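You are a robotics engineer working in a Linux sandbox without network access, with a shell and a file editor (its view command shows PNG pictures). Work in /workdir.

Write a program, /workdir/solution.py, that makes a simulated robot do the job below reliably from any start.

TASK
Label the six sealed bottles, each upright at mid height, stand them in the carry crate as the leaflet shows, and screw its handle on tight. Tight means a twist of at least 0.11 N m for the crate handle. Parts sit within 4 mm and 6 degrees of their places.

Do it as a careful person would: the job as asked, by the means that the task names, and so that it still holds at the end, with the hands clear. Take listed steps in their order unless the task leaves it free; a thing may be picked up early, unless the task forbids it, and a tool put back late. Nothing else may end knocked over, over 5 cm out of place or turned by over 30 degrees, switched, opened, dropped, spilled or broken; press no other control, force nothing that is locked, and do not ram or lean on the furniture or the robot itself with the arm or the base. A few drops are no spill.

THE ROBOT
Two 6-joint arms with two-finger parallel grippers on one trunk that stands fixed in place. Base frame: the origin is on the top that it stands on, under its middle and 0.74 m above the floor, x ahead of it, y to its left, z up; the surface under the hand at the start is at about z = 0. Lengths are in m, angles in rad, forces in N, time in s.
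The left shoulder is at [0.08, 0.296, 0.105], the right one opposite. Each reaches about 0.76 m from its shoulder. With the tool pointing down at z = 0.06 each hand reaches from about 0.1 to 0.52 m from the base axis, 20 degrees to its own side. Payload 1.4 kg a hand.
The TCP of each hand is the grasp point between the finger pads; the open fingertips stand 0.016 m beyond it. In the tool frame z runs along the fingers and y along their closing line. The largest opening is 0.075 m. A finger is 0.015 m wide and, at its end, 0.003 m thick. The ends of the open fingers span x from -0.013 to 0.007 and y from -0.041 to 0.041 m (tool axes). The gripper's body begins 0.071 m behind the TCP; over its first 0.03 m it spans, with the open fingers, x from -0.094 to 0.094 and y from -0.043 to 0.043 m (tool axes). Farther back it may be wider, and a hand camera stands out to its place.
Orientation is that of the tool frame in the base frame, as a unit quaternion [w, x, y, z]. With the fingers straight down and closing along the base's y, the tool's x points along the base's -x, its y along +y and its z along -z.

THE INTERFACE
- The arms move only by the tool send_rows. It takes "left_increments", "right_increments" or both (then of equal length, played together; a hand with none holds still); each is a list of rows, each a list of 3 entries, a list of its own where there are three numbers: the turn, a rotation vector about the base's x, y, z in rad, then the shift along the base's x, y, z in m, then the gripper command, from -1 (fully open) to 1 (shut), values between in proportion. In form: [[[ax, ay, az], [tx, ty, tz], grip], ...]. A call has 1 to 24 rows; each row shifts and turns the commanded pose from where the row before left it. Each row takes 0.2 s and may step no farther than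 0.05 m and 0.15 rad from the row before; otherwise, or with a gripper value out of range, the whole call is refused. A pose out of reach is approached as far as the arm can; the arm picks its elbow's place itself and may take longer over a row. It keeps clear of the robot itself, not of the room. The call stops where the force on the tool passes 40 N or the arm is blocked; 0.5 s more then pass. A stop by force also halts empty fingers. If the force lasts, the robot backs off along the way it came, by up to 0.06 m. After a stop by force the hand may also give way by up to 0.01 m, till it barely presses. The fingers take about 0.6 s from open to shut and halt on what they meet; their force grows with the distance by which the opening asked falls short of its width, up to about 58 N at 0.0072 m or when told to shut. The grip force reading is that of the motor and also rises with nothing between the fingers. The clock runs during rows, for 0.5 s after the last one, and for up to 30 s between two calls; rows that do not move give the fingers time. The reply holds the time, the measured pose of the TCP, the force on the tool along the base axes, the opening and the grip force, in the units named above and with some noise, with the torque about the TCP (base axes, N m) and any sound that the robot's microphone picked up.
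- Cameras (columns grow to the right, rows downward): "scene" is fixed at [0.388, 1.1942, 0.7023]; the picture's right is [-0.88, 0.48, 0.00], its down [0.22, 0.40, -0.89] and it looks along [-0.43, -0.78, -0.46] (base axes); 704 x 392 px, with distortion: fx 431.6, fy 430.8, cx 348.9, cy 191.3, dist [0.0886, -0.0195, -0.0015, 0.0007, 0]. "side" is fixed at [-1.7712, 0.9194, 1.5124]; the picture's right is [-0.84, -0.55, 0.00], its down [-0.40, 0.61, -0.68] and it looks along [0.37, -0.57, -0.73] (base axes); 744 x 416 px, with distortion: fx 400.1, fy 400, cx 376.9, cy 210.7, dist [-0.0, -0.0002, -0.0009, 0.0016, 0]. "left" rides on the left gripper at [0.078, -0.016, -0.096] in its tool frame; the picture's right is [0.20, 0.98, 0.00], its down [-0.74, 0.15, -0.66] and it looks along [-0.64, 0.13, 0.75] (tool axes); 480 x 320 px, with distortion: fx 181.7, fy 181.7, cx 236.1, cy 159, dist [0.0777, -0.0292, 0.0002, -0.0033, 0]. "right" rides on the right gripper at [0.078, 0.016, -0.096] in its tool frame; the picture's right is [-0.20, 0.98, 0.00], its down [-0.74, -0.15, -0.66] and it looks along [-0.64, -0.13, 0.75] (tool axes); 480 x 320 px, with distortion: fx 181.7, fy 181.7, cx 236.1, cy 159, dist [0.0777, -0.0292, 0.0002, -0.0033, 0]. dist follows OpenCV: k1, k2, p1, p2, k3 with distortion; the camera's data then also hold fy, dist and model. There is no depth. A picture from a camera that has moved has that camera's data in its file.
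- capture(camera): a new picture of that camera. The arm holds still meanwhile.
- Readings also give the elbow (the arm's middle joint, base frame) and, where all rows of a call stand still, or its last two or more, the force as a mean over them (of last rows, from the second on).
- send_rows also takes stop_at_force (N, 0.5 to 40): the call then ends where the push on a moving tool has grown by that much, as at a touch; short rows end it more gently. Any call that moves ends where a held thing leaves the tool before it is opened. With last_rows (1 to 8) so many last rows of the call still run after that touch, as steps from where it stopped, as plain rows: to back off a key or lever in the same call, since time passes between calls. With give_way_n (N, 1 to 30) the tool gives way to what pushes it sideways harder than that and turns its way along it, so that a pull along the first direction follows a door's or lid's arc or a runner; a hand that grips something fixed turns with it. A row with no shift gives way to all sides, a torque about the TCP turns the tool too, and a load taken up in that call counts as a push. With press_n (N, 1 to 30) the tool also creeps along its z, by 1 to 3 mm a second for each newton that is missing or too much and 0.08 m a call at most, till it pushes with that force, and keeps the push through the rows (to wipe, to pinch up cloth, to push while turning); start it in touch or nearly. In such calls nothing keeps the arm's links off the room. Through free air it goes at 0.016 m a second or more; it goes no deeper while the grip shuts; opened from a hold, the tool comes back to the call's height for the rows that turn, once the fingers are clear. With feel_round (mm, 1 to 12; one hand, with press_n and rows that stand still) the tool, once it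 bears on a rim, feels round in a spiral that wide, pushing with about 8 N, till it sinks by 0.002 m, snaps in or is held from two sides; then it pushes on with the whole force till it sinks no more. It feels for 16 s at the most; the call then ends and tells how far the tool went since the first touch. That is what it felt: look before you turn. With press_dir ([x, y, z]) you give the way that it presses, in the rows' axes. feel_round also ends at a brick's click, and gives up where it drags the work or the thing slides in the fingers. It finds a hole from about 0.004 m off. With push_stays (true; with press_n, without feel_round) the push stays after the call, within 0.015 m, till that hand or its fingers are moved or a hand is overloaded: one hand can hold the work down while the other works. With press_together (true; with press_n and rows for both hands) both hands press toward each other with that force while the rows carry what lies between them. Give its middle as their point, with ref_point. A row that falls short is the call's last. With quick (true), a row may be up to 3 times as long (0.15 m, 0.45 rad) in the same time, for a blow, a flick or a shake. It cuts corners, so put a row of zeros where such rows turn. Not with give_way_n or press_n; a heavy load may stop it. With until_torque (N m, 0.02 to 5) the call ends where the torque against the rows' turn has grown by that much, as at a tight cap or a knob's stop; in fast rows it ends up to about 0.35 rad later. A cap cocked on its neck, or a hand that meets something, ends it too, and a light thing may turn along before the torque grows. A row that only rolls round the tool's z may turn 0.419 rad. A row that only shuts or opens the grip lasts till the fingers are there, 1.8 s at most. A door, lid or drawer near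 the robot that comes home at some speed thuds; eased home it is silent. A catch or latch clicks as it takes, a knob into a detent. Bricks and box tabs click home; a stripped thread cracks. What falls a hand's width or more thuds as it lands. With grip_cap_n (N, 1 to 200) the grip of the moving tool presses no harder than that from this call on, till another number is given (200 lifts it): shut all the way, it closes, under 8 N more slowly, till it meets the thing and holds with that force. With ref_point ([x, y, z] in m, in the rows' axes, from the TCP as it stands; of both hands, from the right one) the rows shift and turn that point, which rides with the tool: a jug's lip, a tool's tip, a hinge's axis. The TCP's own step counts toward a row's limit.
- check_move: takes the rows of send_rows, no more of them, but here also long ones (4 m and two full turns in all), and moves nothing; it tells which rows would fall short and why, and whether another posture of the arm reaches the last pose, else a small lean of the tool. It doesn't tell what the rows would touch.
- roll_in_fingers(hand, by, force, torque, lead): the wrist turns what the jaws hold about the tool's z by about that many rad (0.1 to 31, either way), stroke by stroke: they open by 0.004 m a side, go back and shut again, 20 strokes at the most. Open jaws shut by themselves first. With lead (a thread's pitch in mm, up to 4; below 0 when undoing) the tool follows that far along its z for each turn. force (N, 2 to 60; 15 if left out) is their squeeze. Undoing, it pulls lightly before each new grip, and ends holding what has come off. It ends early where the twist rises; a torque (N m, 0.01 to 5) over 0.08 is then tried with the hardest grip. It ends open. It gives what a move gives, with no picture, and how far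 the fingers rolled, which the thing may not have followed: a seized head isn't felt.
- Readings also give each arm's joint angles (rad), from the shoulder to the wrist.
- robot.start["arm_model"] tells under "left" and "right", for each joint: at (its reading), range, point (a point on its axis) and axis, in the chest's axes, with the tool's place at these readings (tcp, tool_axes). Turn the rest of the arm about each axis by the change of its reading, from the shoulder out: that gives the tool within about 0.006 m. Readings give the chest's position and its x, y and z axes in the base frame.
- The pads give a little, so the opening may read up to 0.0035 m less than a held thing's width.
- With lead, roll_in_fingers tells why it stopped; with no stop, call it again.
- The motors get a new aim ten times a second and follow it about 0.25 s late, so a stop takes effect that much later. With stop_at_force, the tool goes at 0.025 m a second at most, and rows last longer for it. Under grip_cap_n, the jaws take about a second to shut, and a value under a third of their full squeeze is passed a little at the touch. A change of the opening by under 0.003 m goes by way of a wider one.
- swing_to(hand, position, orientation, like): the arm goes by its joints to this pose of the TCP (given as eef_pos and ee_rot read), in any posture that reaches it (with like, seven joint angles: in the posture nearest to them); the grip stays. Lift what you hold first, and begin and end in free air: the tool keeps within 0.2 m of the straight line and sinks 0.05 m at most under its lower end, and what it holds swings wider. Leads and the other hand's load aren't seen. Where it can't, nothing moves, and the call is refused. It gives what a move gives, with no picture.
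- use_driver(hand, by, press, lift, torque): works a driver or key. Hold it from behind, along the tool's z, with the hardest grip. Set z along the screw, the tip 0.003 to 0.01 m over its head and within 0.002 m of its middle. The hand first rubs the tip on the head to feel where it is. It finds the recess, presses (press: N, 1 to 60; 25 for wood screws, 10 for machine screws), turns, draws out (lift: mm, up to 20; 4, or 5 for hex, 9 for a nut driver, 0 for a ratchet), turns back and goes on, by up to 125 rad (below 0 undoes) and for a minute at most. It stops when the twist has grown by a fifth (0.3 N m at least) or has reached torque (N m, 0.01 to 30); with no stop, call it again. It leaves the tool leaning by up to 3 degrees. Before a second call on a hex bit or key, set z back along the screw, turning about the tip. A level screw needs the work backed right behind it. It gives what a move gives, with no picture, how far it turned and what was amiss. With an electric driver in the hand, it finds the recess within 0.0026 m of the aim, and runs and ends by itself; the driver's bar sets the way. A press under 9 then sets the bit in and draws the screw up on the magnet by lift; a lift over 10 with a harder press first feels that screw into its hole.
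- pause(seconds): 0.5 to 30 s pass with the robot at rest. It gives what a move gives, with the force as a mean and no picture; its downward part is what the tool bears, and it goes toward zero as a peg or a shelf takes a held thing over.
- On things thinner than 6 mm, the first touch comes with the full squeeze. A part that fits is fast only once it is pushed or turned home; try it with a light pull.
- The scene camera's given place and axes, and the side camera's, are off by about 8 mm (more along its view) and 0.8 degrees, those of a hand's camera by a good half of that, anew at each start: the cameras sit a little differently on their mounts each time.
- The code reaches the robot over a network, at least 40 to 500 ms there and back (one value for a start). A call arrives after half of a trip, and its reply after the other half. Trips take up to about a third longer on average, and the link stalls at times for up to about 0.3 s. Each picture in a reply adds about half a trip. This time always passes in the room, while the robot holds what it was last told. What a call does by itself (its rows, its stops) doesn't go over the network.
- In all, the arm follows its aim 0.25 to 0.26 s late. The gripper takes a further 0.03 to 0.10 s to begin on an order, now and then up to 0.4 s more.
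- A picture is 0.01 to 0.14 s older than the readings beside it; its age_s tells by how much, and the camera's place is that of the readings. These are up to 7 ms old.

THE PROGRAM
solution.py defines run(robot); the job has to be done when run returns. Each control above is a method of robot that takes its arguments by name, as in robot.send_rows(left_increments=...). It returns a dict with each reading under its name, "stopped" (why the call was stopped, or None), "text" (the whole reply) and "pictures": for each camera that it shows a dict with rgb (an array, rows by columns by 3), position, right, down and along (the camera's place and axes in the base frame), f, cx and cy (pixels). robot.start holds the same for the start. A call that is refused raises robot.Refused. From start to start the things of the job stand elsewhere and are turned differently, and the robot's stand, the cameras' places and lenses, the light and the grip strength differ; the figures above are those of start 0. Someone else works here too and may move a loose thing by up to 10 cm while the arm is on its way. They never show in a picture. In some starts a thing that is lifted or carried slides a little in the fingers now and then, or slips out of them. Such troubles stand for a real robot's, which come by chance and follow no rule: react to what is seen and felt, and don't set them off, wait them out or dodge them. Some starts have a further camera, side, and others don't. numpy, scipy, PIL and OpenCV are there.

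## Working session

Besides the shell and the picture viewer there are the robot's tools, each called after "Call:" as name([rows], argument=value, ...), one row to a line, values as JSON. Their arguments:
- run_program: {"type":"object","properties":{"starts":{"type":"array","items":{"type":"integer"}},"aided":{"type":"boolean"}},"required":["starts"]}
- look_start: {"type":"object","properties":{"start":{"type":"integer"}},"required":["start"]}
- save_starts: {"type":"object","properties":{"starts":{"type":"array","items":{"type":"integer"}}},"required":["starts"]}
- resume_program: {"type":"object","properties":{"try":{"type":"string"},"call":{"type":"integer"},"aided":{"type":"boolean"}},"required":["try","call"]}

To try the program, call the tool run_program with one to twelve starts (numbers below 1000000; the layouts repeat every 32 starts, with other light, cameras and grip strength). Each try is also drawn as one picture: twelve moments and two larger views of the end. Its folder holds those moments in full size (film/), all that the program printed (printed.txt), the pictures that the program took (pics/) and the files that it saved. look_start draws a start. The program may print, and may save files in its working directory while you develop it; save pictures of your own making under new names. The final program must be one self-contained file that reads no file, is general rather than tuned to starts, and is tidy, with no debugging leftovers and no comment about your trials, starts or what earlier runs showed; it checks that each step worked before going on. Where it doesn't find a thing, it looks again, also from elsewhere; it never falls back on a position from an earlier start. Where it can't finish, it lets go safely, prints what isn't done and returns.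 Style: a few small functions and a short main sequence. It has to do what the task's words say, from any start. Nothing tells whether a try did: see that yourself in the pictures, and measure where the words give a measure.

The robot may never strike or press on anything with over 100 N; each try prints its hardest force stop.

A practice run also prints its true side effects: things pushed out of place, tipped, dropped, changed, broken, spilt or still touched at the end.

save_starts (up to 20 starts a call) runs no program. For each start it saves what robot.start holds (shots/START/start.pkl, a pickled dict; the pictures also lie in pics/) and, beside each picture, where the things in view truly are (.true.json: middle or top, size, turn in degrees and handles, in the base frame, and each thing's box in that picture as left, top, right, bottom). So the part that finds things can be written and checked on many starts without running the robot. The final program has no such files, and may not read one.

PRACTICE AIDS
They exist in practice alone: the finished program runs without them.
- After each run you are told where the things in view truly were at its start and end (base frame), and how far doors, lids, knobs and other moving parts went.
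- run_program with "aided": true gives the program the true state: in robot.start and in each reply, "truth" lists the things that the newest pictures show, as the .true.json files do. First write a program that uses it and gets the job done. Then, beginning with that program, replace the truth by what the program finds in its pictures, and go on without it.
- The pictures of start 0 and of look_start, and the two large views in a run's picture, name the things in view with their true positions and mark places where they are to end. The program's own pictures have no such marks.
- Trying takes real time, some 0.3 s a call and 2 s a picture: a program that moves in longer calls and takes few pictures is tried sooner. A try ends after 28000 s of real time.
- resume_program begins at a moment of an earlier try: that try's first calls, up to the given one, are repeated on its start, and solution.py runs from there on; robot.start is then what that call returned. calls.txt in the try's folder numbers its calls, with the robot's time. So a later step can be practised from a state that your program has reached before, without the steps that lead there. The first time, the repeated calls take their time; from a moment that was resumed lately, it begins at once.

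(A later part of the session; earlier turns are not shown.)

```bash
cd /workdir; cat src/e_motion.py src/f_survey.py
```

```text
# ---------------------------------------------------------------- planning

ARM_BALLS = [np.array([[0, 0, z, 42] for z in (60, 120, 180, 250)]) * MM,
             np.array([[0, 0, 0, 45]] + [[-60, 0, z, 34] for z in (20, 70, 120, 170, 220)]) * MM,
             np.array([[0, 0, 0, 40], [-55, 0, 74, 40], [0, 0, 74, 37]]) * MM]
PALM_BALLS = np.array([[-44, 0, -100, 33], [-44, 0, -135, 33], [86, -17, -104, 18]]
                      + [[x, y, -78, 17] for x in (-80, -55, -30, -5) for y in (-32, 0, 32)]
                      + [[x, -12, -115, 11] for x in (0, 20, 40, 60)]) * MM
FINGER_BALLS = np.array([[4, 2, 14, 2], [-6, 2, 12, 2], [3, 3, 4, 3], [-11, 3, 2, 3], [2, 4, -9, 4], [-19, 4, -9, 4],
                         [0, 7, -24, 7], [-30, 6, -24, 6], [-2, 10, -40, 10], [-25, 10, -40, 10], [-48, 8, -42, 8],
                         [-4, 13, -56, 13], [-35, 13, -58, 13], [-75, 12, -60, 12]]) * MM
LOAD_BALLS = {BOTTLE: np.vstack([[[0, 0, z, 26] for z in (26, 45, 65, 85, 103)], np.c_[ring(19, 6, 8)[:, :3], [7] * 8]]) * MM,
              HANDLE: np.array([[0, 0, z, 8] for z in range(6, 140, 16)] + [[22, 0, 147, 10], [-22, 0, 147, 10]]) * MM,
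              LABEL: np.array([[0, -16, -4, 6], [0, 16, -4, 6]]) * MM}
TRUNK = Thing(Shape([cylinder(55, (0, 900))]), np.eye(4))
PEDESTAL = Thing(Shape([cylinder(55, (0, 150)), slab(38, 102, (0, 6))]), shift(*BASE))
SKYLINE = 0.18
HIGHWAY = ik(tool_pose(polar(0, 0.28, 0.34), 0, 42 * DEG))
SPARE = 0.06
AMPLE = 0.014


def hand_balls(gap, load=None):
    """Balls (x, y, z, radius in tool axes) that cover the hand and what it holds."""
    balls = [PALM_BALLS] + [(FINGER_BALLS + [0, gap / 2, 0, 0]) * [1, s, 1, 1] for s in SIGNS]
    if load is not None:
        balls.append(np.c_[apply(load.pose, LOAD_BALLS[load.shape][:, :3]), LOAD_BALLS[load.shape][:, 3]])
    return np.vstack(balls)


def clearances(postures, balls, things):
    """Per posture, the room round arm and hand, and the hand's height over the table."""
    sets = ARM_BALLS + [balls]
    centres = [s[:, :3] @ np.swapaxes(T[:, :3, :3], 1, 2) + T[:, None, :3, 3]
               for s, T in zip(sets, link_frames(postures))]
    points, radii = np.concatenate(centres, 1), np.vstack(sets)[:, 3]
    hand, low, high = centres[-1], points.min((0, 1)) - 0.16, points.max((0, 1)) + 0.16
    room = [(t.distance(points) - radii).min(1) for t in [TRUNK] + things
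            if t is TRUNK or ((low < t.place) & (t.place < high))[:2].all()]
    room.append((PEDESTAL.distance(hand) - balls[:, 3]).min(1))
    room.append((np.linalg.norm(hand[:, :, None] - centres[0][:, None], axis=3) - balls[:, 3:] - 0.036).min((1, 2)))
    return np.min(room, 0), (hand[..., 2] - balls[:, 3]).min(1)


def between(a, b, step=0.04):
    return np.linspace(a, b, int(abs(b - a).max() / step) + 2)


def straight(A, B, step=0.01):
    """Poses along a straight move from A to B, without A."""
    move, swing = step_between(A, B)
    n = int(max(np.linalg.norm(move) / step, np.linalg.norm(swing) / (10 * step))) + 1
    return [about(A[:3, 3], twist(t * np.r_[move, swing])) @ A for t in np.arange(1, n + 1) / n]


def leant(T, angle, point=None):
    """A pose swung about a point, so that whatever hangs down moves away from the arm's base."""
    point = T[:3, 3] if point is None else point
    return about(point, turn(2, bearing(point)) @ turn(1, -angle) @ turn(2, -bearing(point))) @ T


def room_for(arm, legs, things):
    """The least room round legs of (poses, opening, load); below zero if one is out of reach."""
    if not all(arm.reaches(*poses) for poses, _, _ in legs):
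        return -1.0
    return min(clearances([ik(T) for T in poses], hand_balls(gap, load), things)[0].min() for poses, gap, load in legs)


def choose(arm, plans, things, least=0.004):
    """The first plan with ample room, else the roomiest that has the least room, else None."""
    best = None
    for plan in plans:
        plan.room = min(room_for(arm, plan.legs, things), AMPLE)
        if plan.room > least:
            best, least = plan, plan.room
            if least == AMPLE:
                break
    return best


def way_up(start, is_free):
    """Postures from start to the height at which the arm can swing round; a random tree finds the gaps."""
    rng, paths = np.random.default_rng(0), [[start]]
    for attempt in range(500):
        path = paths[-1]
        top = HIGHWAY + [min(path[-1][0], 70 * DEG), 0, 0, 0, 0, 0]
        if is_free(path[-1], top):
            return path + [top]
        paths.sort(key=lambda path: fk(path[-1])[2, 3])
        for _ in range(4):
            path = paths[int(len(paths) * rng.random() ** 0.5)] if attempt > 20 else [start]
            T = shift(*rng.normal(0, 0.025, 2), rng.uniform(0, 0.05)) @ fk(path[-1])
            T = about(T[:3, 3], turn(2, rng.normal(0, 0.15))) @ T
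            vias = (ik(leant(T, angle)) for angle in np.arange(rng.uniform(-0.1, 0.15), 0.4, 0.04))
            via = next((q for q in vias if joint_room(q) > 1.5 * SPARE), None)
            if via is not None and is_free(path[-1], via):
                paths.append(path + [via])
                break
    return None


def route(start, goal, balls, things, load=None):
    """Joint waypoints from start to goal that keep clear, and high over the table where they can."""
    ends = np.array([start, goal])
    hangs = load is not None and load.shape is BOTTLE and load.pose[2, 2] < -0.4
    end_room = np.min(clearances(ends, balls, things), 0)

    def is_free(a, b, floor=0.0):
        postures = between(a, b)
        room, height = clearances(postures, balls, things)
        wanted = np.minimum(margin, (end_room - 0.002 + 0.04 * abs(postures[:, None] - ends).max(2)).min(1))
        upright = not hangs or (fk(postures) @ load.pose)[:, 2, 2].min() > 0.68
        return upright and (np.minimum(room, height) >= wanted).all() and height.min() > floor

    for margin in (0.022, 0.013, 0.006):
        if is_free(start, goal, SKYLINE * (np.linalg.norm(step_between(*fk(ends))[0]) > 0.12)):
            return [goal]
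        out, back = way_up(start, is_free), way_up(goal, is_free)
        if out and back:
            path, short = out + back[::-1], [0]
            while short[-1] < len(path) - 1:
                here = short[-1]
                short.append(next(k for k in range(len(path) - 1, here, -1) if k == here + 1 or is_free(
                    path[here], path[k], SKYLINE * (here < len(out) <= k))))
            return [path[k] for k in short[1:]]
    raise Setback("no free way")


# --------------------------------------------------------------------- arm

OPEN = 0.075
SHIVER = np.array([12, 28, -30, 22, 18, 16]) * 0.001


class Arm:
    """One arm, moved in true coordinates once offsets holds the errors of its joint readings."""

    def __init__(self, robot, hand):
        self.robot, self.hand, self.side = robot, hand, SIDE[hand]
        self.offsets, self.mount, self.load = np.zeros(6), MOUNT, None
        self.read(robot.start)
        self.aim, self.jaws = self.q, 1 - 2 * min(self.gap, OPEN) / OPEN

    def read(self, reply):
        w, x, y, z = reply[self.hand + "_ee_rot"]
        T = shift(*reply[self.hand + "_eef_pos"]) @ twist(np.r_[0, 0, 0, Rotation.from_quat([x, y, z, w]).as_rotvec()])
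        self.q, self.gap = ik(T, self.side), reply[self.hand + "_finger_gap"]
        self.force, self.moment = (np.array(reply[self.hand + k]) for k in ("_ft_force", "_moment"))

    @property
    def pose(self):
        return fk(self.q + self.offsets, self.side)

    @property
    def target(self):
        return fk(self.aim + self.offsets, self.side)

    def joints(self, T):
        return ik(T, self.side) - self.offsets

    def reaches(self, *poses):
        return all(joint_room(self.joints(T)) > SPARE for T in poses)

    def eased(self, T, point=None, most=30 * DEG):
        """The pose, leant outward as little as the joints demand."""
        leaning = (leant(T, angle, point) for angle in np.arange(0, most + 1e-6, 2 * DEG))
        return next((P for P in leaning if joint_room(self.joints(P)) > 1.3 * SPARE), leant(T, most, point))

    def play(self, postures, **options):
        """Send one row per posture. Gives the reason if the robot stopped short."""
        postures = np.array(postures)
        if joint_room(postures).min() < min(0.005, joint_room(self.aim)):
            raise Setback("out of reach")
        for k in range(0, len(postures), 24):
            part = np.vstack([self.aim, postures[k:k + 24]])
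            poses = fk(part, self.side)
            rows = [[swing.tolist(), move.tolist(), self.jaws] for move, swing in map(step_between, poses, poses[1:])]
            reply = self.robot.send_rows(**{self.hand + "_increments": rows}, **options)
            self.read(reply)
            self.aim = part[-1]
            if reply["stopped"] or "out of reach" in reply["text"]:
                self.aim = self.q
                return reply["stopped"] or "out of reach"
        return None

    def spaced(self, waypoints, step=0.04):
        """Postures along joint waypoints, close enough together for one row each."""
        postures, a = [], self.aim
        for b in waypoints:
            poses = fk(np.linspace(a, b, 9), self.side)
            size = max(max(np.linalg.norm(move) / step, np.linalg.norm(swing) / min(0.135, 8 * step))
                       for move, swing in map(step_between, poses, poses[1:]))
            postures += list(np.linspace(a, b, int(8 * size) + 2)[1:])
            a = b
        return postures

    def follow(self, waypoints, step=0.04):
        stopped = self.play(self.spaced(waypoints, step))
        if stopped:
            raise Setback(stopped)

    def glide(self, *poses, step=0.02):
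        """Move in straight lines through poses."""
        legs = zip((self.target,) + poses, poses)
        self.follow([self.joints(T) for A, B in legs for T in straight(A, B, step)], 1.3 * step)

    def creep(self, T):
        """Glide to a pose close by, then take up the lag that friction leaves."""
        self.glide(T, step=0.005)
        self.play([self.aim + np.clip(self.aim - self.q, -0.02, 0.02)] * 2)

    def travel(self, T, things):
        path = route(self.aim + self.offsets, ik(T), hand_balls(self.gap, self.load), things, self.load)
        self.follow([q - self.offsets for q in path])

    def settle(self, T, within=0.0012, tries=3):
        """Come to rest exactly at a nearby pose; a dying shiver undoes the joints' friction."""
        q = self.joints(T)
        for _ in range(tries):
            lead = [self.joints(P) for P in straight(self.target, T, 0.015)]
            stopped = self.play(lead + [q + SHIVER * (1 - k / 10) * (-1) ** k for k in range(11)])
            if stopped:
                raise Setback(stopped)
            miss = np.linalg.norm(step_between(self.pose, T)[0])
            if miss > 0.025:
                raise Setback("something is in the way")
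            self.aim = self.q
            if miss < within and abs(self.q - q).max() < 0.01:
                break

    def open(self, gap):
        self.jaws, self.load = 1 - 2 * gap / OPEN, None
        self.play([self.aim] * 2)

    def squeeze(self, force):
        self.jaws = 1.0
        self.play([self.aim], grip_cap_n=force)

    def take(self, load, width, force):
        """Shut the fingers and check that they hold something of that width."""
        self.squeeze(force)
        self.play([self.aim] * 3)
        if abs(self.gap - width) > 0.004:
            raise Setback("the grip missed")
        self.load = load

    def look(self):
        view = View(self.robot.capture(camera=self.hand)["pictures"][self.hand], self.gap)
        view.place(self.offsets, self.mount)
        return view

    def rise(self, height):
        """Lift the hand straight up, leaning it outward as the arm's joints demand."""
        T = self.target
        frame = shift(*T[:3, 3]) @ turn(2, heading(T[:2, 3] - BASE * [1, self.side]))
        self.follow([self.joints(shift(z=t * (height - T[2, 3])) @ frame @ turn(1, -t * 32 * DEG) @ inv(frame) @ T)
                     for t in np.arange(1, 7) / 6])
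# ------------------------------------------------------------------ survey

OUTLOOKS = ([(a, 0.17, 32, 70) for a in (-65, -40, -10, 20, 50, 80)]
            + [(a, 0.17, 32, 0) for a in (75, 50, 25, -5, -35, -60)]
            + [(a, 0.17, 32, -70) for a in (-65, -35, -5, 25, 50)] + [(a, 0.27, 24, -95) for a in (-30, -60)])


class Table:
    """What the robot knows of the things on the table. A labelled bottle's x axis goes through its label."""

    def __init__(self):
        self.crate = self.rack = self.cradle = self.handle = self.stand = self.bare = None
        self.bottles, self.slots, self.screwed, self.tight = [], list(SLOTS), None, False

    def things(self, *without):
        things = [t for t in [self.crate, self.rack, self.cradle, self.handle, self.stand] + self.bottles
                  if t is not None and t not in without]
        return things + [Thing(LABEL, self.rack.pose @ slot) for slot in self.slots if self.rack in things]

    def cell_of(self, bottle):
        misses = [np.linalg.norm((self.crate.pose @ cell)[:2, 3] - bottle.middle[:2]) for cell in CELLS]
        return int(np.argmin(misses)) if bottle.upright and min(misses) < 0.025 else None

    def loose(self):
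        return [b for b in self.bottles if self.cell_of(b) is None]

    def cradled(self, bottle):
        return not bottle.upright and np.linalg.norm((bottle.middle - self.cradle.point(0.02))[:2]) < 0.035


def park_right_arm(robot):
    arm = Arm(robot, "right")
    arm.rise(0.24)
    arm.follow([arm.joints(shift(0, -2 * BASE[1]) @ tool_pose(polar(-30 * DEG, 0.22, 0.32), -30 * DEG, 42 * DEG))])


def look_round(arm, things, skew):
    """Pictures of the whole table from above the bottles."""
    views = []
    for angle, radius, pitch, roll in OUTLOOKS:
        angle = (angle + skew) * DEG
        arm.travel(arm.eased(tool_pose(polar(angle, radius, 0.24), angle, pitch * DEG, roll * DEG)), things)
        if not views:
            arm.open(OPEN)
        views.append(arm.look())
    return views


def level_part(move, point):
    """The part of a move that keeps a thing flat on the table."""
    return about(point, on_table(*(apply(move, point) - point)[:2], heading(move[:3, 0])))


def find_thing(top, shape, guesses, before, others, height=0.0):
    """Fit a shape at each guessed pose, and at the one it had before; the best one counts."""
    poses = [pose @ shift(z=height) for pose in guesses(top, None if before is None else before.place)]
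    rated = []
    for k, pose in enumerate(poses if before is None else [before.pose] + poses):
        thing = Thing(shape, pose)
        move, hits = fit_thing(top.views, thing, others)
        thing.pose = level_part(move, thing.middle) @ pose
        rated.append((hits * (1.2 if k == 0 else 1), thing))
    return max(rated, key=lambda pair: pair[0])[1]


def find_label(views, bottle, others, move=np.eye(4)):
    """Turn a bottle's x axis to its label. Gives the label's height on it, or None if none is in view."""
    spins, heights = np.meshgrid(np.arange(0, 360, 2) * DEG, np.arange(25, 126) * MM)
    outward = np.c_[np.cos(spins).ravel(), np.sin(spins).ravel(), np.zeros(spins.size)]
    points = apply(move @ bottle.pose, 0.0252 * outward + np.outer(heights, [0, 0, 1]))
    outward, total, count = outward @ (move @ bottle.pose)[:3, :3].T, 0.0, 0.3
    for view in views:
        _, saturation, value = cv2.cvtColor(sample(view.smooth, view.project(points))[None], cv2.COLOR_RGB2HSV)[0].T
        seen = view.shows(points, others) * np.clip(5 * (unit(view.eye - points) * outward).sum(1) - 1, 0, 1)
        total, count = total + seen * np.clip(np.minimum((0.2 - saturation) / 0.08, (value - 50) / 30), -1, 1), count + seen
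    unrolled = np.tile((total / count).reshape(spins.shape).astype(np.float32), 3)
    paper, margin = (cv2.blur(unrolled, size)[:, 180:360] for size in ((49, 41), (59, 51)))
    score = paper - 0.75 * margin
    best = np.clip(score - 0.96 * score.max(), 0, None)
    if score.max() < 0.25:
        return None
    bottle.pose, bottle.spin_known = bottle.pose @ turn(2, np.angle((best * np.exp(1j * spins)).sum())), True
    return (best * heights).sum() / best.sum()


def recognise(bottles, before):
    """Carry over what was known of the bottles to those seen now, nearest pairs first."""
    pairs = sorted(((np.linalg.norm(new.middle - old.middle), i, j) for i, new in enumerate(bottles)
                    for j, old in enumerate(before) if new.colour == old.colour))
    while pairs:
        distance, i, j = pairs[0]
        new, old = bottles[i], before[j]
        new.labelled = old.labelled
        if old.spin_known and distance < 0.015 and new.pose[:3, 2] @ old.pose[:3, 2] > 0.9:
            new.pose, new.spin_known = shift(*(new.middle - old.middle)[:2]) @ old.pose, True
        pairs = [p for p in pairs if p[1] != i and p[2] != j]


def survey(arm, table, skew):
    """Look at the whole table and find everything anew."""
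    views = look_round(arm, table.things(), skew)
    arm.offsets, arm.mount = calibrate(views)
    top = Overhead(views)
    bottles = find_bottles(top)
    if len(bottles) < 6:
        raise Setback(f"only {len(bottles)} bottles are to be seen")
    recognise(bottles, table.bottles)
    table.crate = find_thing(top, CRATE, crate_guesses, table.crate, bottles)
    table.cradle = find_thing(top, CRADLE, cradle_guesses, table.cradle, bottles)
    table.rack = find_thing(top, RACK, rack_guesses, table.rack, bottles)
    if table.rack.pose[0, 0] > 0:
        table.rack.pose = table.rack.pose @ turn(2, np.pi)
    table.handle = find_thing(top, HANDLE, handle_guesses, table.handle, bottles, 0.01)
    table.stand = Thing(STAND, on_table(*table.handle.place[:2]))
    table.bottles = bottles
    for bottle in bottles:
        if not bottle.upright:
            bottle.pose[2, 3] = 0.043 if table.cradled(bottle) else 0.025
        move, _ = fit_thing(views, bottle, table.things(bottle))
        bottle.pose = level_part(move, bottle.middle) @ bottle.pose
        if bottle.labelled:
            find_label(views, bottle, table.things(bottle))
    bare = top.level(0.0)["table"] > 0.2
    for bottle in bottles:
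        bare |= bottle.distance(np.dstack([GRID, np.full(bare.shape, 0.025)])) < 0.02
    table.bare = cv2.distanceTransform(cv2.medianBlur(bare.astype(np.uint8), 5), cv2.DIST_L2, 5) * CELL


def in_hand(arm, view):
    """What the hand holds, in the base frame."""
    return [] if arm.load is None else [Thing(arm.load.shape, view.tool @ arm.load.pose)]


def locate(arm, view, thing, others, parts=None, width=0.02):
    """Find a thing near its place in a close picture. Gives the move that brings planned poses along."""
    others = others + in_hand(arm, view)
    move, hits = fit_thing([view], thing, others, parts, width)
    shape, T = parts[0] if parts else (thing.shape, np.eye(4))
    tint = share([view], shape.tint[0], apply(move @ thing.pose @ T, shape.tint[1]), others)
    if hits < 0.25 or tint < 0.25:
        raise Setback("a thing is not where it was")
    thing.pose = level_part(move, thing.middle) @ thing.pose
    return move


def check_load(arm, view):
    """Measure how the held thing sits in the fingers; it may have slid, or swung about their closing line."""
    load = arm.load
    pose, hits = fit_edges([view], [(load.shape, np.eye(4))], lambda x: view.tool @ twist(x) @ load.pose,
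                           [0.002, 0.0005, 0.0015, 0.008, 0.04, 1e-5], (8, 5, 3, 2, 1.5))
    load.pose = inv(view.tool) @ pose
```

```bash
cd /workdir; cat src/g_bottles.py src/h_labels.py
```

```text
# ----------------------------------------------------------------- bottles

WIDE, BODY_GAP, LOOSE, CAP_GAP = 0.066, 0.0485, 0.046, 0.032
FIRM, LIGHT = 60, 10
HANG = 11 * DEG
ASIDE = np.array([0, 20, -20, 40, -40, 60, -60, 80, -80, 100, -100]) * DEG


def as_load(thing, grip, pose=None):
    """A thing as the tool will hold it: its pose in tool axes."""
    return Plan(thing=thing, shape=thing.shape, pose=inv(grip) @ (thing.pose if pose is None else pose))


def pick_plan(arm, bottle, grip, pitch=None):
    """The way to a standing bottle's cap and up with it; backward, it sets a bottle down."""
    ready, lifted, load = arm.eased(grip @ shift(z=-0.045)), arm.eased(shift(z=0.02) @ grip), as_load(bottle, grip)
    return Plan(act=pick_up, bottle=bottle, ready=ready, grip=grip, lifted=lifted, load=load, pitch=pitch,
                legs=[([ready, grip], WIDE, None), ([lifted], CAP_GAP, load)])


def pick_plans(arm, bottle, pitches, turns=ASIDE):
    cap = bottle.point(z=CAP_HEIGHT)
    return (pick_plan(arm, bottle, tool_pose(cap, bearing(cap) + aside, pitch * DEG), pitch)
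            for pitch in pitches for aside in turns)


def go_to(arm, table, pose, gap=None, *without):
    """Travel to a pose and take a picture there. The fingers take their opening on the way."""
    if gap is not None:
        arm.jaws, arm.gap = 1 - 2 * gap / OPEN, max(gap, arm.gap)
    arm.travel(pose, table.things(*without))
    return arm.look()


def pick_up(arm, table, plan):
    bottle = plan.bottle
    view = go_to(arm, table, plan.ready, WIDE)
    move = locate(arm, view, bottle, table.things(bottle))
    arm.settle(move @ plan.grip)
    arm.take(plan.load, CAP_GAP, FIRM)
    arm.glide(arm.eased(move @ plan.lifted), step=0.008)


def arc(bottom, yaw, angle):
    """Where the cap is when a bottle leans by an angle toward yaw."""
    return bottom + CAP_HEIGHT * np.array([np.sin(angle) * np.cos(yaw), np.sin(angle) * np.sin(yaw), np.cos(angle)])


def raise_plan(arm, bottle, way, first, last):
    """Lift a lying bottle by its cap, so that it swings down between the fingers.

    The hand faces the way the cap points (1) or against it (-1); its pitch goes from first to last.
    """
    yaw = heading(bottle.pose[:3, 2])
    facing_yaw = yaw if way > 0 else yaw + np.pi
    grip = tool_pose(bottle.point(z=CAP_HEIGHT) + [0, 0, 0.001], facing_yaw, first)
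    path = [arm.eased(tool_pose(arc(bottle.place, yaw, angle * DEG) + [0, 0, up], facing_yaw, pitch))
            for angle, up, pitch in zip((78, 66, 54, 42, 38, 38), (0.005,) * 4 + (0.02, 0.04), np.linspace(first, last, 6))]
    hanging = about(bottle.point(z=CAP_HEIGHT), turn(2, yaw) @ turn(1, HANG - np.pi / 2) @ turn(2, -yaw)) @ bottle.pose
    load = as_load(bottle, tool_pose(bottle.point(z=CAP_HEIGHT), facing_yaw, last), hanging)
    ready = arm.eased(shift(z=0.055) @ grip)
    return Plan(act=raise_up, bottle=bottle, ready=ready, grip=grip, path=path, load=load,
                legs=[([ready, grip], LOOSE + 0.008, None), (path, CAP_GAP, None), (path[-1:], CAP_GAP, load)])


def raise_plans(arm, bottle):
    options = [(1, 10, 5), (1, 10, 10), (1, 0, 5), (1, 20, 15), (1, 0, -2), (1, 25, 25), (1, -10, -5),
               (-1, 22, 26), (-1, 32, 32), (-1, 15, 20)]
    return (raise_plan(arm, bottle, way, first * DEG, last * DEG) for way, first, last in options)


def raise_up(arm, table, plan):
    bottle = plan.bottle
    view = go_to(arm, table, plan.ready, LOOSE + 0.008)
    move = locate(arm, view, bottle, table.things(bottle, table.cradle))
    arm.settle(move @ plan.grip)
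    arm.take(plan.load, CAP_GAP, LIGHT)
    arm.glide(*(arm.eased(level_part(move, bottle.middle) @ T) for T in plan.path), step=0.01)
    arm.squeeze(FIRM)


def lying_in(cradle):
    return Thing(BOTTLE, cradle.pose @ shift(-0.063, 0, 0.043) @ turn(1, np.pi / 2))


def carry_plan(arm, bottle, cradle, way, pitch):
    """Take a lying bottle round its body and lay it in the cradle as it is."""
    grip, place = (tool_pose(b.point(z=height) + [0, 0, 0.002], heading(way * b.pose[:3, 2]), pitch)
                   for b, height in ((bottle, 0.062), (lying_in(cradle), 0.066)))
    ready, hover, load = arm.eased(shift(z=0.06) @ grip), arm.eased(shift(z=0.05) @ place), as_load(bottle, grip)
    return Plan(act=carry_to_cradle, bottle=bottle, ready=ready, grip=grip, hover=hover, place=place, load=load,
                legs=[([ready, grip], OPEN, None), ([ready, hover], BODY_GAP, load), ([place], 0.064, None)])


def carry_to_cradle(arm, table, plan):
    bottle = plan.bottle
    view = go_to(arm, table, plan.ready, OPEN)
    move = locate(arm, view, bottle, table.things(bottle))
    arm.settle(move @ plan.grip)
    arm.take(plan.load, BODY_GAP, 35)
    arm.glide(move @ plan.ready, step=0.01)
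    view = go_to(arm, table, plan.hover, None, bottle)
    move = locate(arm, view, table.cradle, table.things(bottle, table.cradle))
    arm.settle(move @ shift(z=0.012) @ plan.place, 0.002)
    arm.glide(move @ shift(z=-0.005) @ plan.place, step=0.004)
    bottle.pose, bottle.spin_known = lying_in(table.cradle).pose, False
    arm.open(0.064)
    arm.glide(move @ plan.hover, step=0.012)


def free_spots(table, bottle, avoid):
    """Places where a bottle can stand, the roomy ones out of the hand's way first."""
    spots = np.array([polar(angle, radius, 0) for radius in np.arange(0.18, 0.47, 0.02)
                      for angle in np.arange(-80 * DEG, 110 * DEG, 0.02 / radius)])
    room = np.min([np.minimum(t.distance(spots + [0, 0, 0.005]), t.distance(spots + [0, 0, 0.03]))
                   for t in table.things(bottle) + [TRUNK, PEDESTAL]], 0) - 0.025
    way = np.ones(len(spots))
    for poses, gap, load in avoid:
        for ball in all_balls(poses, gap, load):
            if ball[2] - ball[3] < 0.17:
                way = np.minimum(way, np.linalg.norm(spots[:, :2] - ball[:2], axis=1) - ball[3] - 0.025)
    radius = np.linalg.norm(spots[:, :2] - BASE, axis=1)
    cost = (3 * np.maximum(0.04 - room, 0) + 3 * np.maximum(0.04 - way, 0) + np.maximum(abs(radius - 0.25) - 0.04, 0)
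            + np.maximum(0.17 - np.linalg.norm(spots - table.crate.place, axis=1), 0) + 0.1 * np.minimum(room, 0.1))
    fits = (room > 0.018) & (way > 0.012) & (sample(table.bare, (spots[:, :2] - GRID[0, 0]) / CELL) > 0.04)
    return spots[fits][np.argsort(cost[fits])]


def all_balls(poses, gap, load):
    """The balls (x, y, z, radius) that cover arm and hand at some poses."""
    frames = link_frames([ik(T) for T in poses])
    return np.vstack([np.c_[apply(T, balls[:, :3]), balls[:, 3]]
                      for balls, link in zip(ARM_BALLS + [hand_balls(gap, load)], frames) for T in link])


def stand_plans(arm, table, bottle, avoid):
    """Ways to stand the held bottle on the table, turned so that it can be taken straight to the crate."""
    upright = inv(arm.load.pose)
    spots = free_spots(table, bottle, avoid)
    for patient in (True, False):
        for spot in spots[:60] if patient else spots:
            def plan_for(aside):
                stood = Thing(BOTTLE, on_table(*spot[:2], bearing(spot) + aside - facing(upright)), bottle.colour)
                if bottle.spin_known:
                    regrip = wrap(grip_yaw(table, stood) - bearing(spot))
                    return max(abs(aside), abs(regrip)), stood, regrip
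                return abs(aside - (ASIDE.max() if bottle.labelled else 0)), stood, 0.0

            for _, stood, regrip in sorted(map(plan_for, ASIDE), key=lambda p: p[0])[:3 if patient else None]:
                plan = pick_plan(arm, stood, stood.pose @ upright)
                if patient:
                    plan.legs += next(pick_plans(arm, stood, [CRATE_PITCH], [np.clip(regrip, -1.6, 1.6)])).legs
                yield plan


def stand_down(arm, table, bottle, avoid=()):
    """Stand the held bottle on a free spot, out of the way of the legs to avoid."""
    others = table.things(bottle)
    plan = choose(arm, stand_plans(arm, table, bottle, avoid), others)
    if plan is None:
        raise Setback("no room to stand a bottle")
    arm.travel(plan.lifted, others)
    arm.settle(arm.eased(shift(z=0.008) @ plan.grip), 0.003)
    arm.glide(shift(z=-0.004) @ plan.grip, step=0.004)
    bottle.pose = plan.bottle.pose
    arm.open(WIDE)
    arm.glide(plan.ready, step=0.012)
    view = arm.look()
    move = locate(arm, view, bottle, others)
    if bottle.labelled:
        find_label([view], bottle, others, move @ inv(level_part(move, plan.bottle.middle)))
        if not bottle.spin_known:
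            raise Setback("a label is out of sight")


def fetch_plans(arm, table, bottle):
    """All ways to take a bottle from where it is."""
    if bottle.upright:
        yield from pick_plans(arm, bottle, (20, 30, 40, 48, 55))
        return
    if not any(map(table.cradled, table.bottles)):
        yield from (carry_plan(arm, bottle, table.cradle, way, pitch * DEG) for way in SIGNS for pitch in (5, -5, 15, -12))
    yield from raise_plans(arm, bottle)


def move_bottle(arm, table, bottles, avoid=()):
    """Put one of some bottles somewhere else. Tells whether one could be got at."""
    for bottle in bottles:
        plan = choose(arm, fetch_plans(arm, table, bottle), table.things(bottle), 0.001)
        if plan:
            plan.act(arm, table, plan)
            if arm.load:
                stand_down(arm, table, bottle, avoid)
            return True
    return False


def clear_round(arm, table, bottle, avoid=()):
    """Move a bottle that is in the way of the hand that comes for another one. Tells whether it did."""
    loose = [b for b in table.loose() if b is not bottle]
    plan = choose(arm, fetch_plans(arm, table, bottle), table.things(bottle, *loose), -0.008)
    in_way = [b for b in loose if room_for(arm, plan.legs, [b]) < AMPLE] if plan else []
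    return bool(in_way) and move_bottle(arm, table, in_way, plan.legs + list(avoid))


def plan_with_room(arm, table, plans, without, avoid=()):
    """Choose a plan. If loose bottles are in the way of all good ones, move one aside instead and give None."""
    loose = [b for b in table.loose() if b not in without]
    fixed, plans = table.things(*without, *loose), list(plans)
    best = choose(arm, plans, fixed, -0.008)
    if best is None:
        raise Setback("a place is out of reach")
    plan = choose(arm, (p for p in plans if room_for(arm, p.legs, loose) > 0.008), fixed, best.room - 0.004)
    in_way = [b for b in loose if room_for(arm, best.legs, [b]) < AMPLE]
    return plan or (None if move_bottle(arm, table, in_way, best.legs + list(avoid)) else best)
# ------------------------------------------------------------------ labels

LABEL_GAP = 0.0368


def lay_plan(arm, cradle, load, lean, sway, last):
    """Rest the held bottle's bottom on the cradle's end stop, then let its cap turn in the fingers as it sinks."""
    pivot, yaw = cradle.point(-0.063, 0, 0.035), heading(cradle.pose[:3, 0])
    first = np.arctan2(-load.pose[0, 2], -load.pose[2, 2]) - lean

    def pose(t):
        bottom = cradle.pose @ shift(-0.063, 0, 0.031) @ turn(1, lean + t * (np.pi / 2 - lean)) @ shift(0.003 * t - 0.011)
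        return arm.eased(tool_pose(apply(bottom, [0, 0, CAP_HEIGHT]), yaw, first + t * (last - first)), pivot, sway)

    touch, *path = map(pose, np.arange(7) / 6)
    hover, clear = arm.eased(shift(z=0.022) @ touch, most=14 * DEG), shift(z=0.06) @ path[-1]
    return Plan(hover=hover, touch=touch, path=path, clear=clear,
                legs=[([hover, touch], CAP_GAP, load), (path, CAP_GAP, None), ([path[-1], clear], LOOSE, None)])


def lay_plans(arm, cradle, load):
    return (lay_plan(arm, cradle, load, lean * DEG, sway * DEG, last * DEG)
            for sway, lean, last in product((0, 8, 16, 24), (28, 35, 21, 42), (10, 20, 0)))


def lay_in_cradle(arm, table, bottle, plan):
    view = go_to(arm, table, plan.hover, None, bottle)
    move = locate(arm, view, table.cradle, table.things(bottle, table.cradle))
    arm.settle(arm.eased(move @ shift(z=0.014) @ plan.touch), 0.002)
    arm.glide(move @ plan.touch, step=0.004)
    arm.squeeze(12)
    arm.glide(*(move @ T for T in plan.path), step=0.008)
    bottle.pose = lying_in(table.cradle).pose
    arm.open(LOOSE)
    arm.glide(move @ plan.clear)


def label_grip(crown, pitch):
    """The tool's pose for the label whose crown is at a pose; the fingertips hold its two edges."""
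    return crown @ tool_pose([0, 0, -0.008], np.pi / 2, pitch) @ shift(z=-0.009)


def label_plan(arm, table, bottle, slot, pitch):
    """From a place on the rack to the middle of the bottle in the cradle, with the label's top toward the cap."""
    grip = label_grip(table.rack.pose @ slot, pitch)
    crown = on_table(*bottle.point(z=LABEL_HEIGHT)[:2], heading(bottle.pose[:3, 2]) - np.pi / 2) @ shift(z=0.0682)
    drop, press = shift(z=0.0105) @ label_grip(crown, pitch), shift(z=0.0135) @ label_grip(crown, min(pitch, 5 * DEG))
    near, ready = arm.eased(shift(z=0.02) @ grip), arm.eased(shift(z=0.045) @ grip)
    hover, over = shift(z=0.035) @ drop, shift(z=0.035) @ press
    look = shift(*0.075 * bottle.pose[:3, 2]) @ hover
    return Plan(slot=slot, ready=ready, near=near, grip=grip, look=look, drop=drop, over=over, press=press,
                legs=[([ready, near, grip], 0.049, None), ([look, hover, drop], LOOSE, None), ([over, press], 0.015, None)])


def label_plans(arm, table, bottle):
    slots = sorted(table.slots, key=lambda slot: reach(apply(table.rack.pose, slot[:3, 3])))
    return (label_plan(arm, table, bottle, slot, pitch * DEG) for slot in slots for pitch in (5, -3, 13, 21, -10, 29, 37))


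def take_label(arm, table, plan):
    view = go_to(arm, table, plan.ready, 0.049)
    parts = [(LABEL, plan.slot), (RACK, np.eye(4))] + [(LABEL, slot) for slot in table.slots if slot is not plan.slot]
    label = Thing(LABEL, table.rack.pose @ plan.slot)
    move = locate(arm, view, table.rack, table.things(table.rack), parts)
    arm.settle(move @ plan.near)
    arm.creep(move @ plan.grip)
    arm.take(as_load(label, plan.grip), LABEL_GAP, 5)
    table.slots = [slot for slot in table.slots if slot is not plan.slot]
    arm.glide(move @ plan.near, move @ plan.ready, step=0.008)


def stick_label(arm, table, bottle, plan):
    """Set the label on the bottle, press it down with the fingertips and check where it sits."""
    others = table.things(bottle, table.cradle)
    view = go_to(arm, table, plan.look)
    planned = arm.load.pose
    check_load(arm, view)
    move = locate(arm, view, bottle, others)
    drop = move @ plan.drop @ planned @ inv(arm.load.pose)
    arm.settle(shift(z=0.012) @ drop, 0.0008)
    arm.creep(drop)
    arm.open(0.045)
    bottle.labelled = True
    arm.glide(move @ plan.over, step=0.01)
    arm.open(0.015)
    arm.settle(move @ shift(z=0.012) @ plan.press, 0.002)
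    arm.glide(move @ shift(z=-0.016) @ plan.press, step=0.004)
    arm.glide(move @ plan.over, step=0.01)
    arm.open(WIDE)
    view, before = arm.look(), bottle.middle
    move = locate(arm, view, bottle, others)
    height = find_label([view], bottle, others, move @ inv(level_part(move, before)))
    if height is None:
        raise Setback("the label is not on the bottle")
    print(f"label stuck {1000 * height:.0f} mm above the bottom")


def laying_grips(arm, cradle):
    """The pitches of a cap grip from which a bottle can be laid in the cradle, each with its ways to do so."""
    loads = {pitch: as_load(Thing(BOTTLE, np.eye(4)), tool_pose([0, 0, CAP_HEIGHT], 0, pitch * DEG))
             for pitch in (30, 37, 44, 23)}
    lays = {pitch: [p for p in lay_plans(arm, cradle, load) if room_for(arm, p.legs, []) > 0] for pitch, load in loads.items()}
    return {pitch: plans for pitch, plans in lays.items() if plans}


def bench_legs(arm, table, grips):
    """What the hand sweeps over the cradle and the rack while it labels a bottle."""
    lying, bare = lying_in(table.cradle), table.things(table.cradle, table.rack, *table.bottles)
    plans = [choose(arm, plans, bare, -1) for plans in (sum(grips.values(), []), raise_plans(arm, lying))]
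    plans += [choose(arm, (p for p in label_plans(arm, table, lying) if p.slot is slot), bare) for slot in table.slots]
    return [leg for plan in plans if plan for leg in plan.legs] if table.slots else []


def cradle_next(arm, table, bare, grips, bench):
    """Lay one of the bare bottles in the cradle; those that lie, or stand in the way, go first."""
    bare = sorted(bare, key=lambda b: (b.upright, min(room_for(arm, bench, [b]), AMPLE), reach(b.middle)))
    for bottle in bare:
        if not bottle.upright and (move_bottle(arm, table, [bottle], bench) or clear_round(arm, table, bottle, bench)):
            return
        pick = bottle.upright and choose(arm, pick_plans(arm, bottle, grips), table.things(bottle))
        if pick:
            lay = plan_with_room(arm, table, grips[pick.pitch], [bottle, table.cradle], bench)
            if lay:
                pick_up(arm, table, pick)
                lay_in_cradle(arm, table, bottle, lay)
            return
    if not move_bottle(arm, table, bare, bench) and not any(clear_round(arm, table, b, bench) for b in bare):
        raise Setback("no bare bottle can be got at")


def labelling_step(arm, table):
    """Do the next piece of the labelling. Tells whether there was one."""
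    bottle = next((b for b in table.bottles if table.cradled(b)), None)
    bare = [b for b in table.bottles if not b.labelled]
    if bottle is None and not bare:
        return False
    grips = laying_grips(arm, table.cradle)
    bench = bench_legs(arm, table, grips)
    if bottle is None:
        cradle_next(arm, table, bare, grips, bench)
    elif bottle.labelled:
        plan = plan_with_room(arm, table, raise_plans(arm, bottle), [bottle, table.cradle], bench)
        if plan:
            raise_up(arm, table, plan)
            stand_down(arm, table, bottle, bench)
    else:
        plan = plan_with_room(arm, table, label_plans(arm, table, bottle), [bottle, table.cradle, table.rack], bench)
        if plan:
            take_label(arm, table, plan)
            stick_label(arm, table, bottle, plan)
    return True
```

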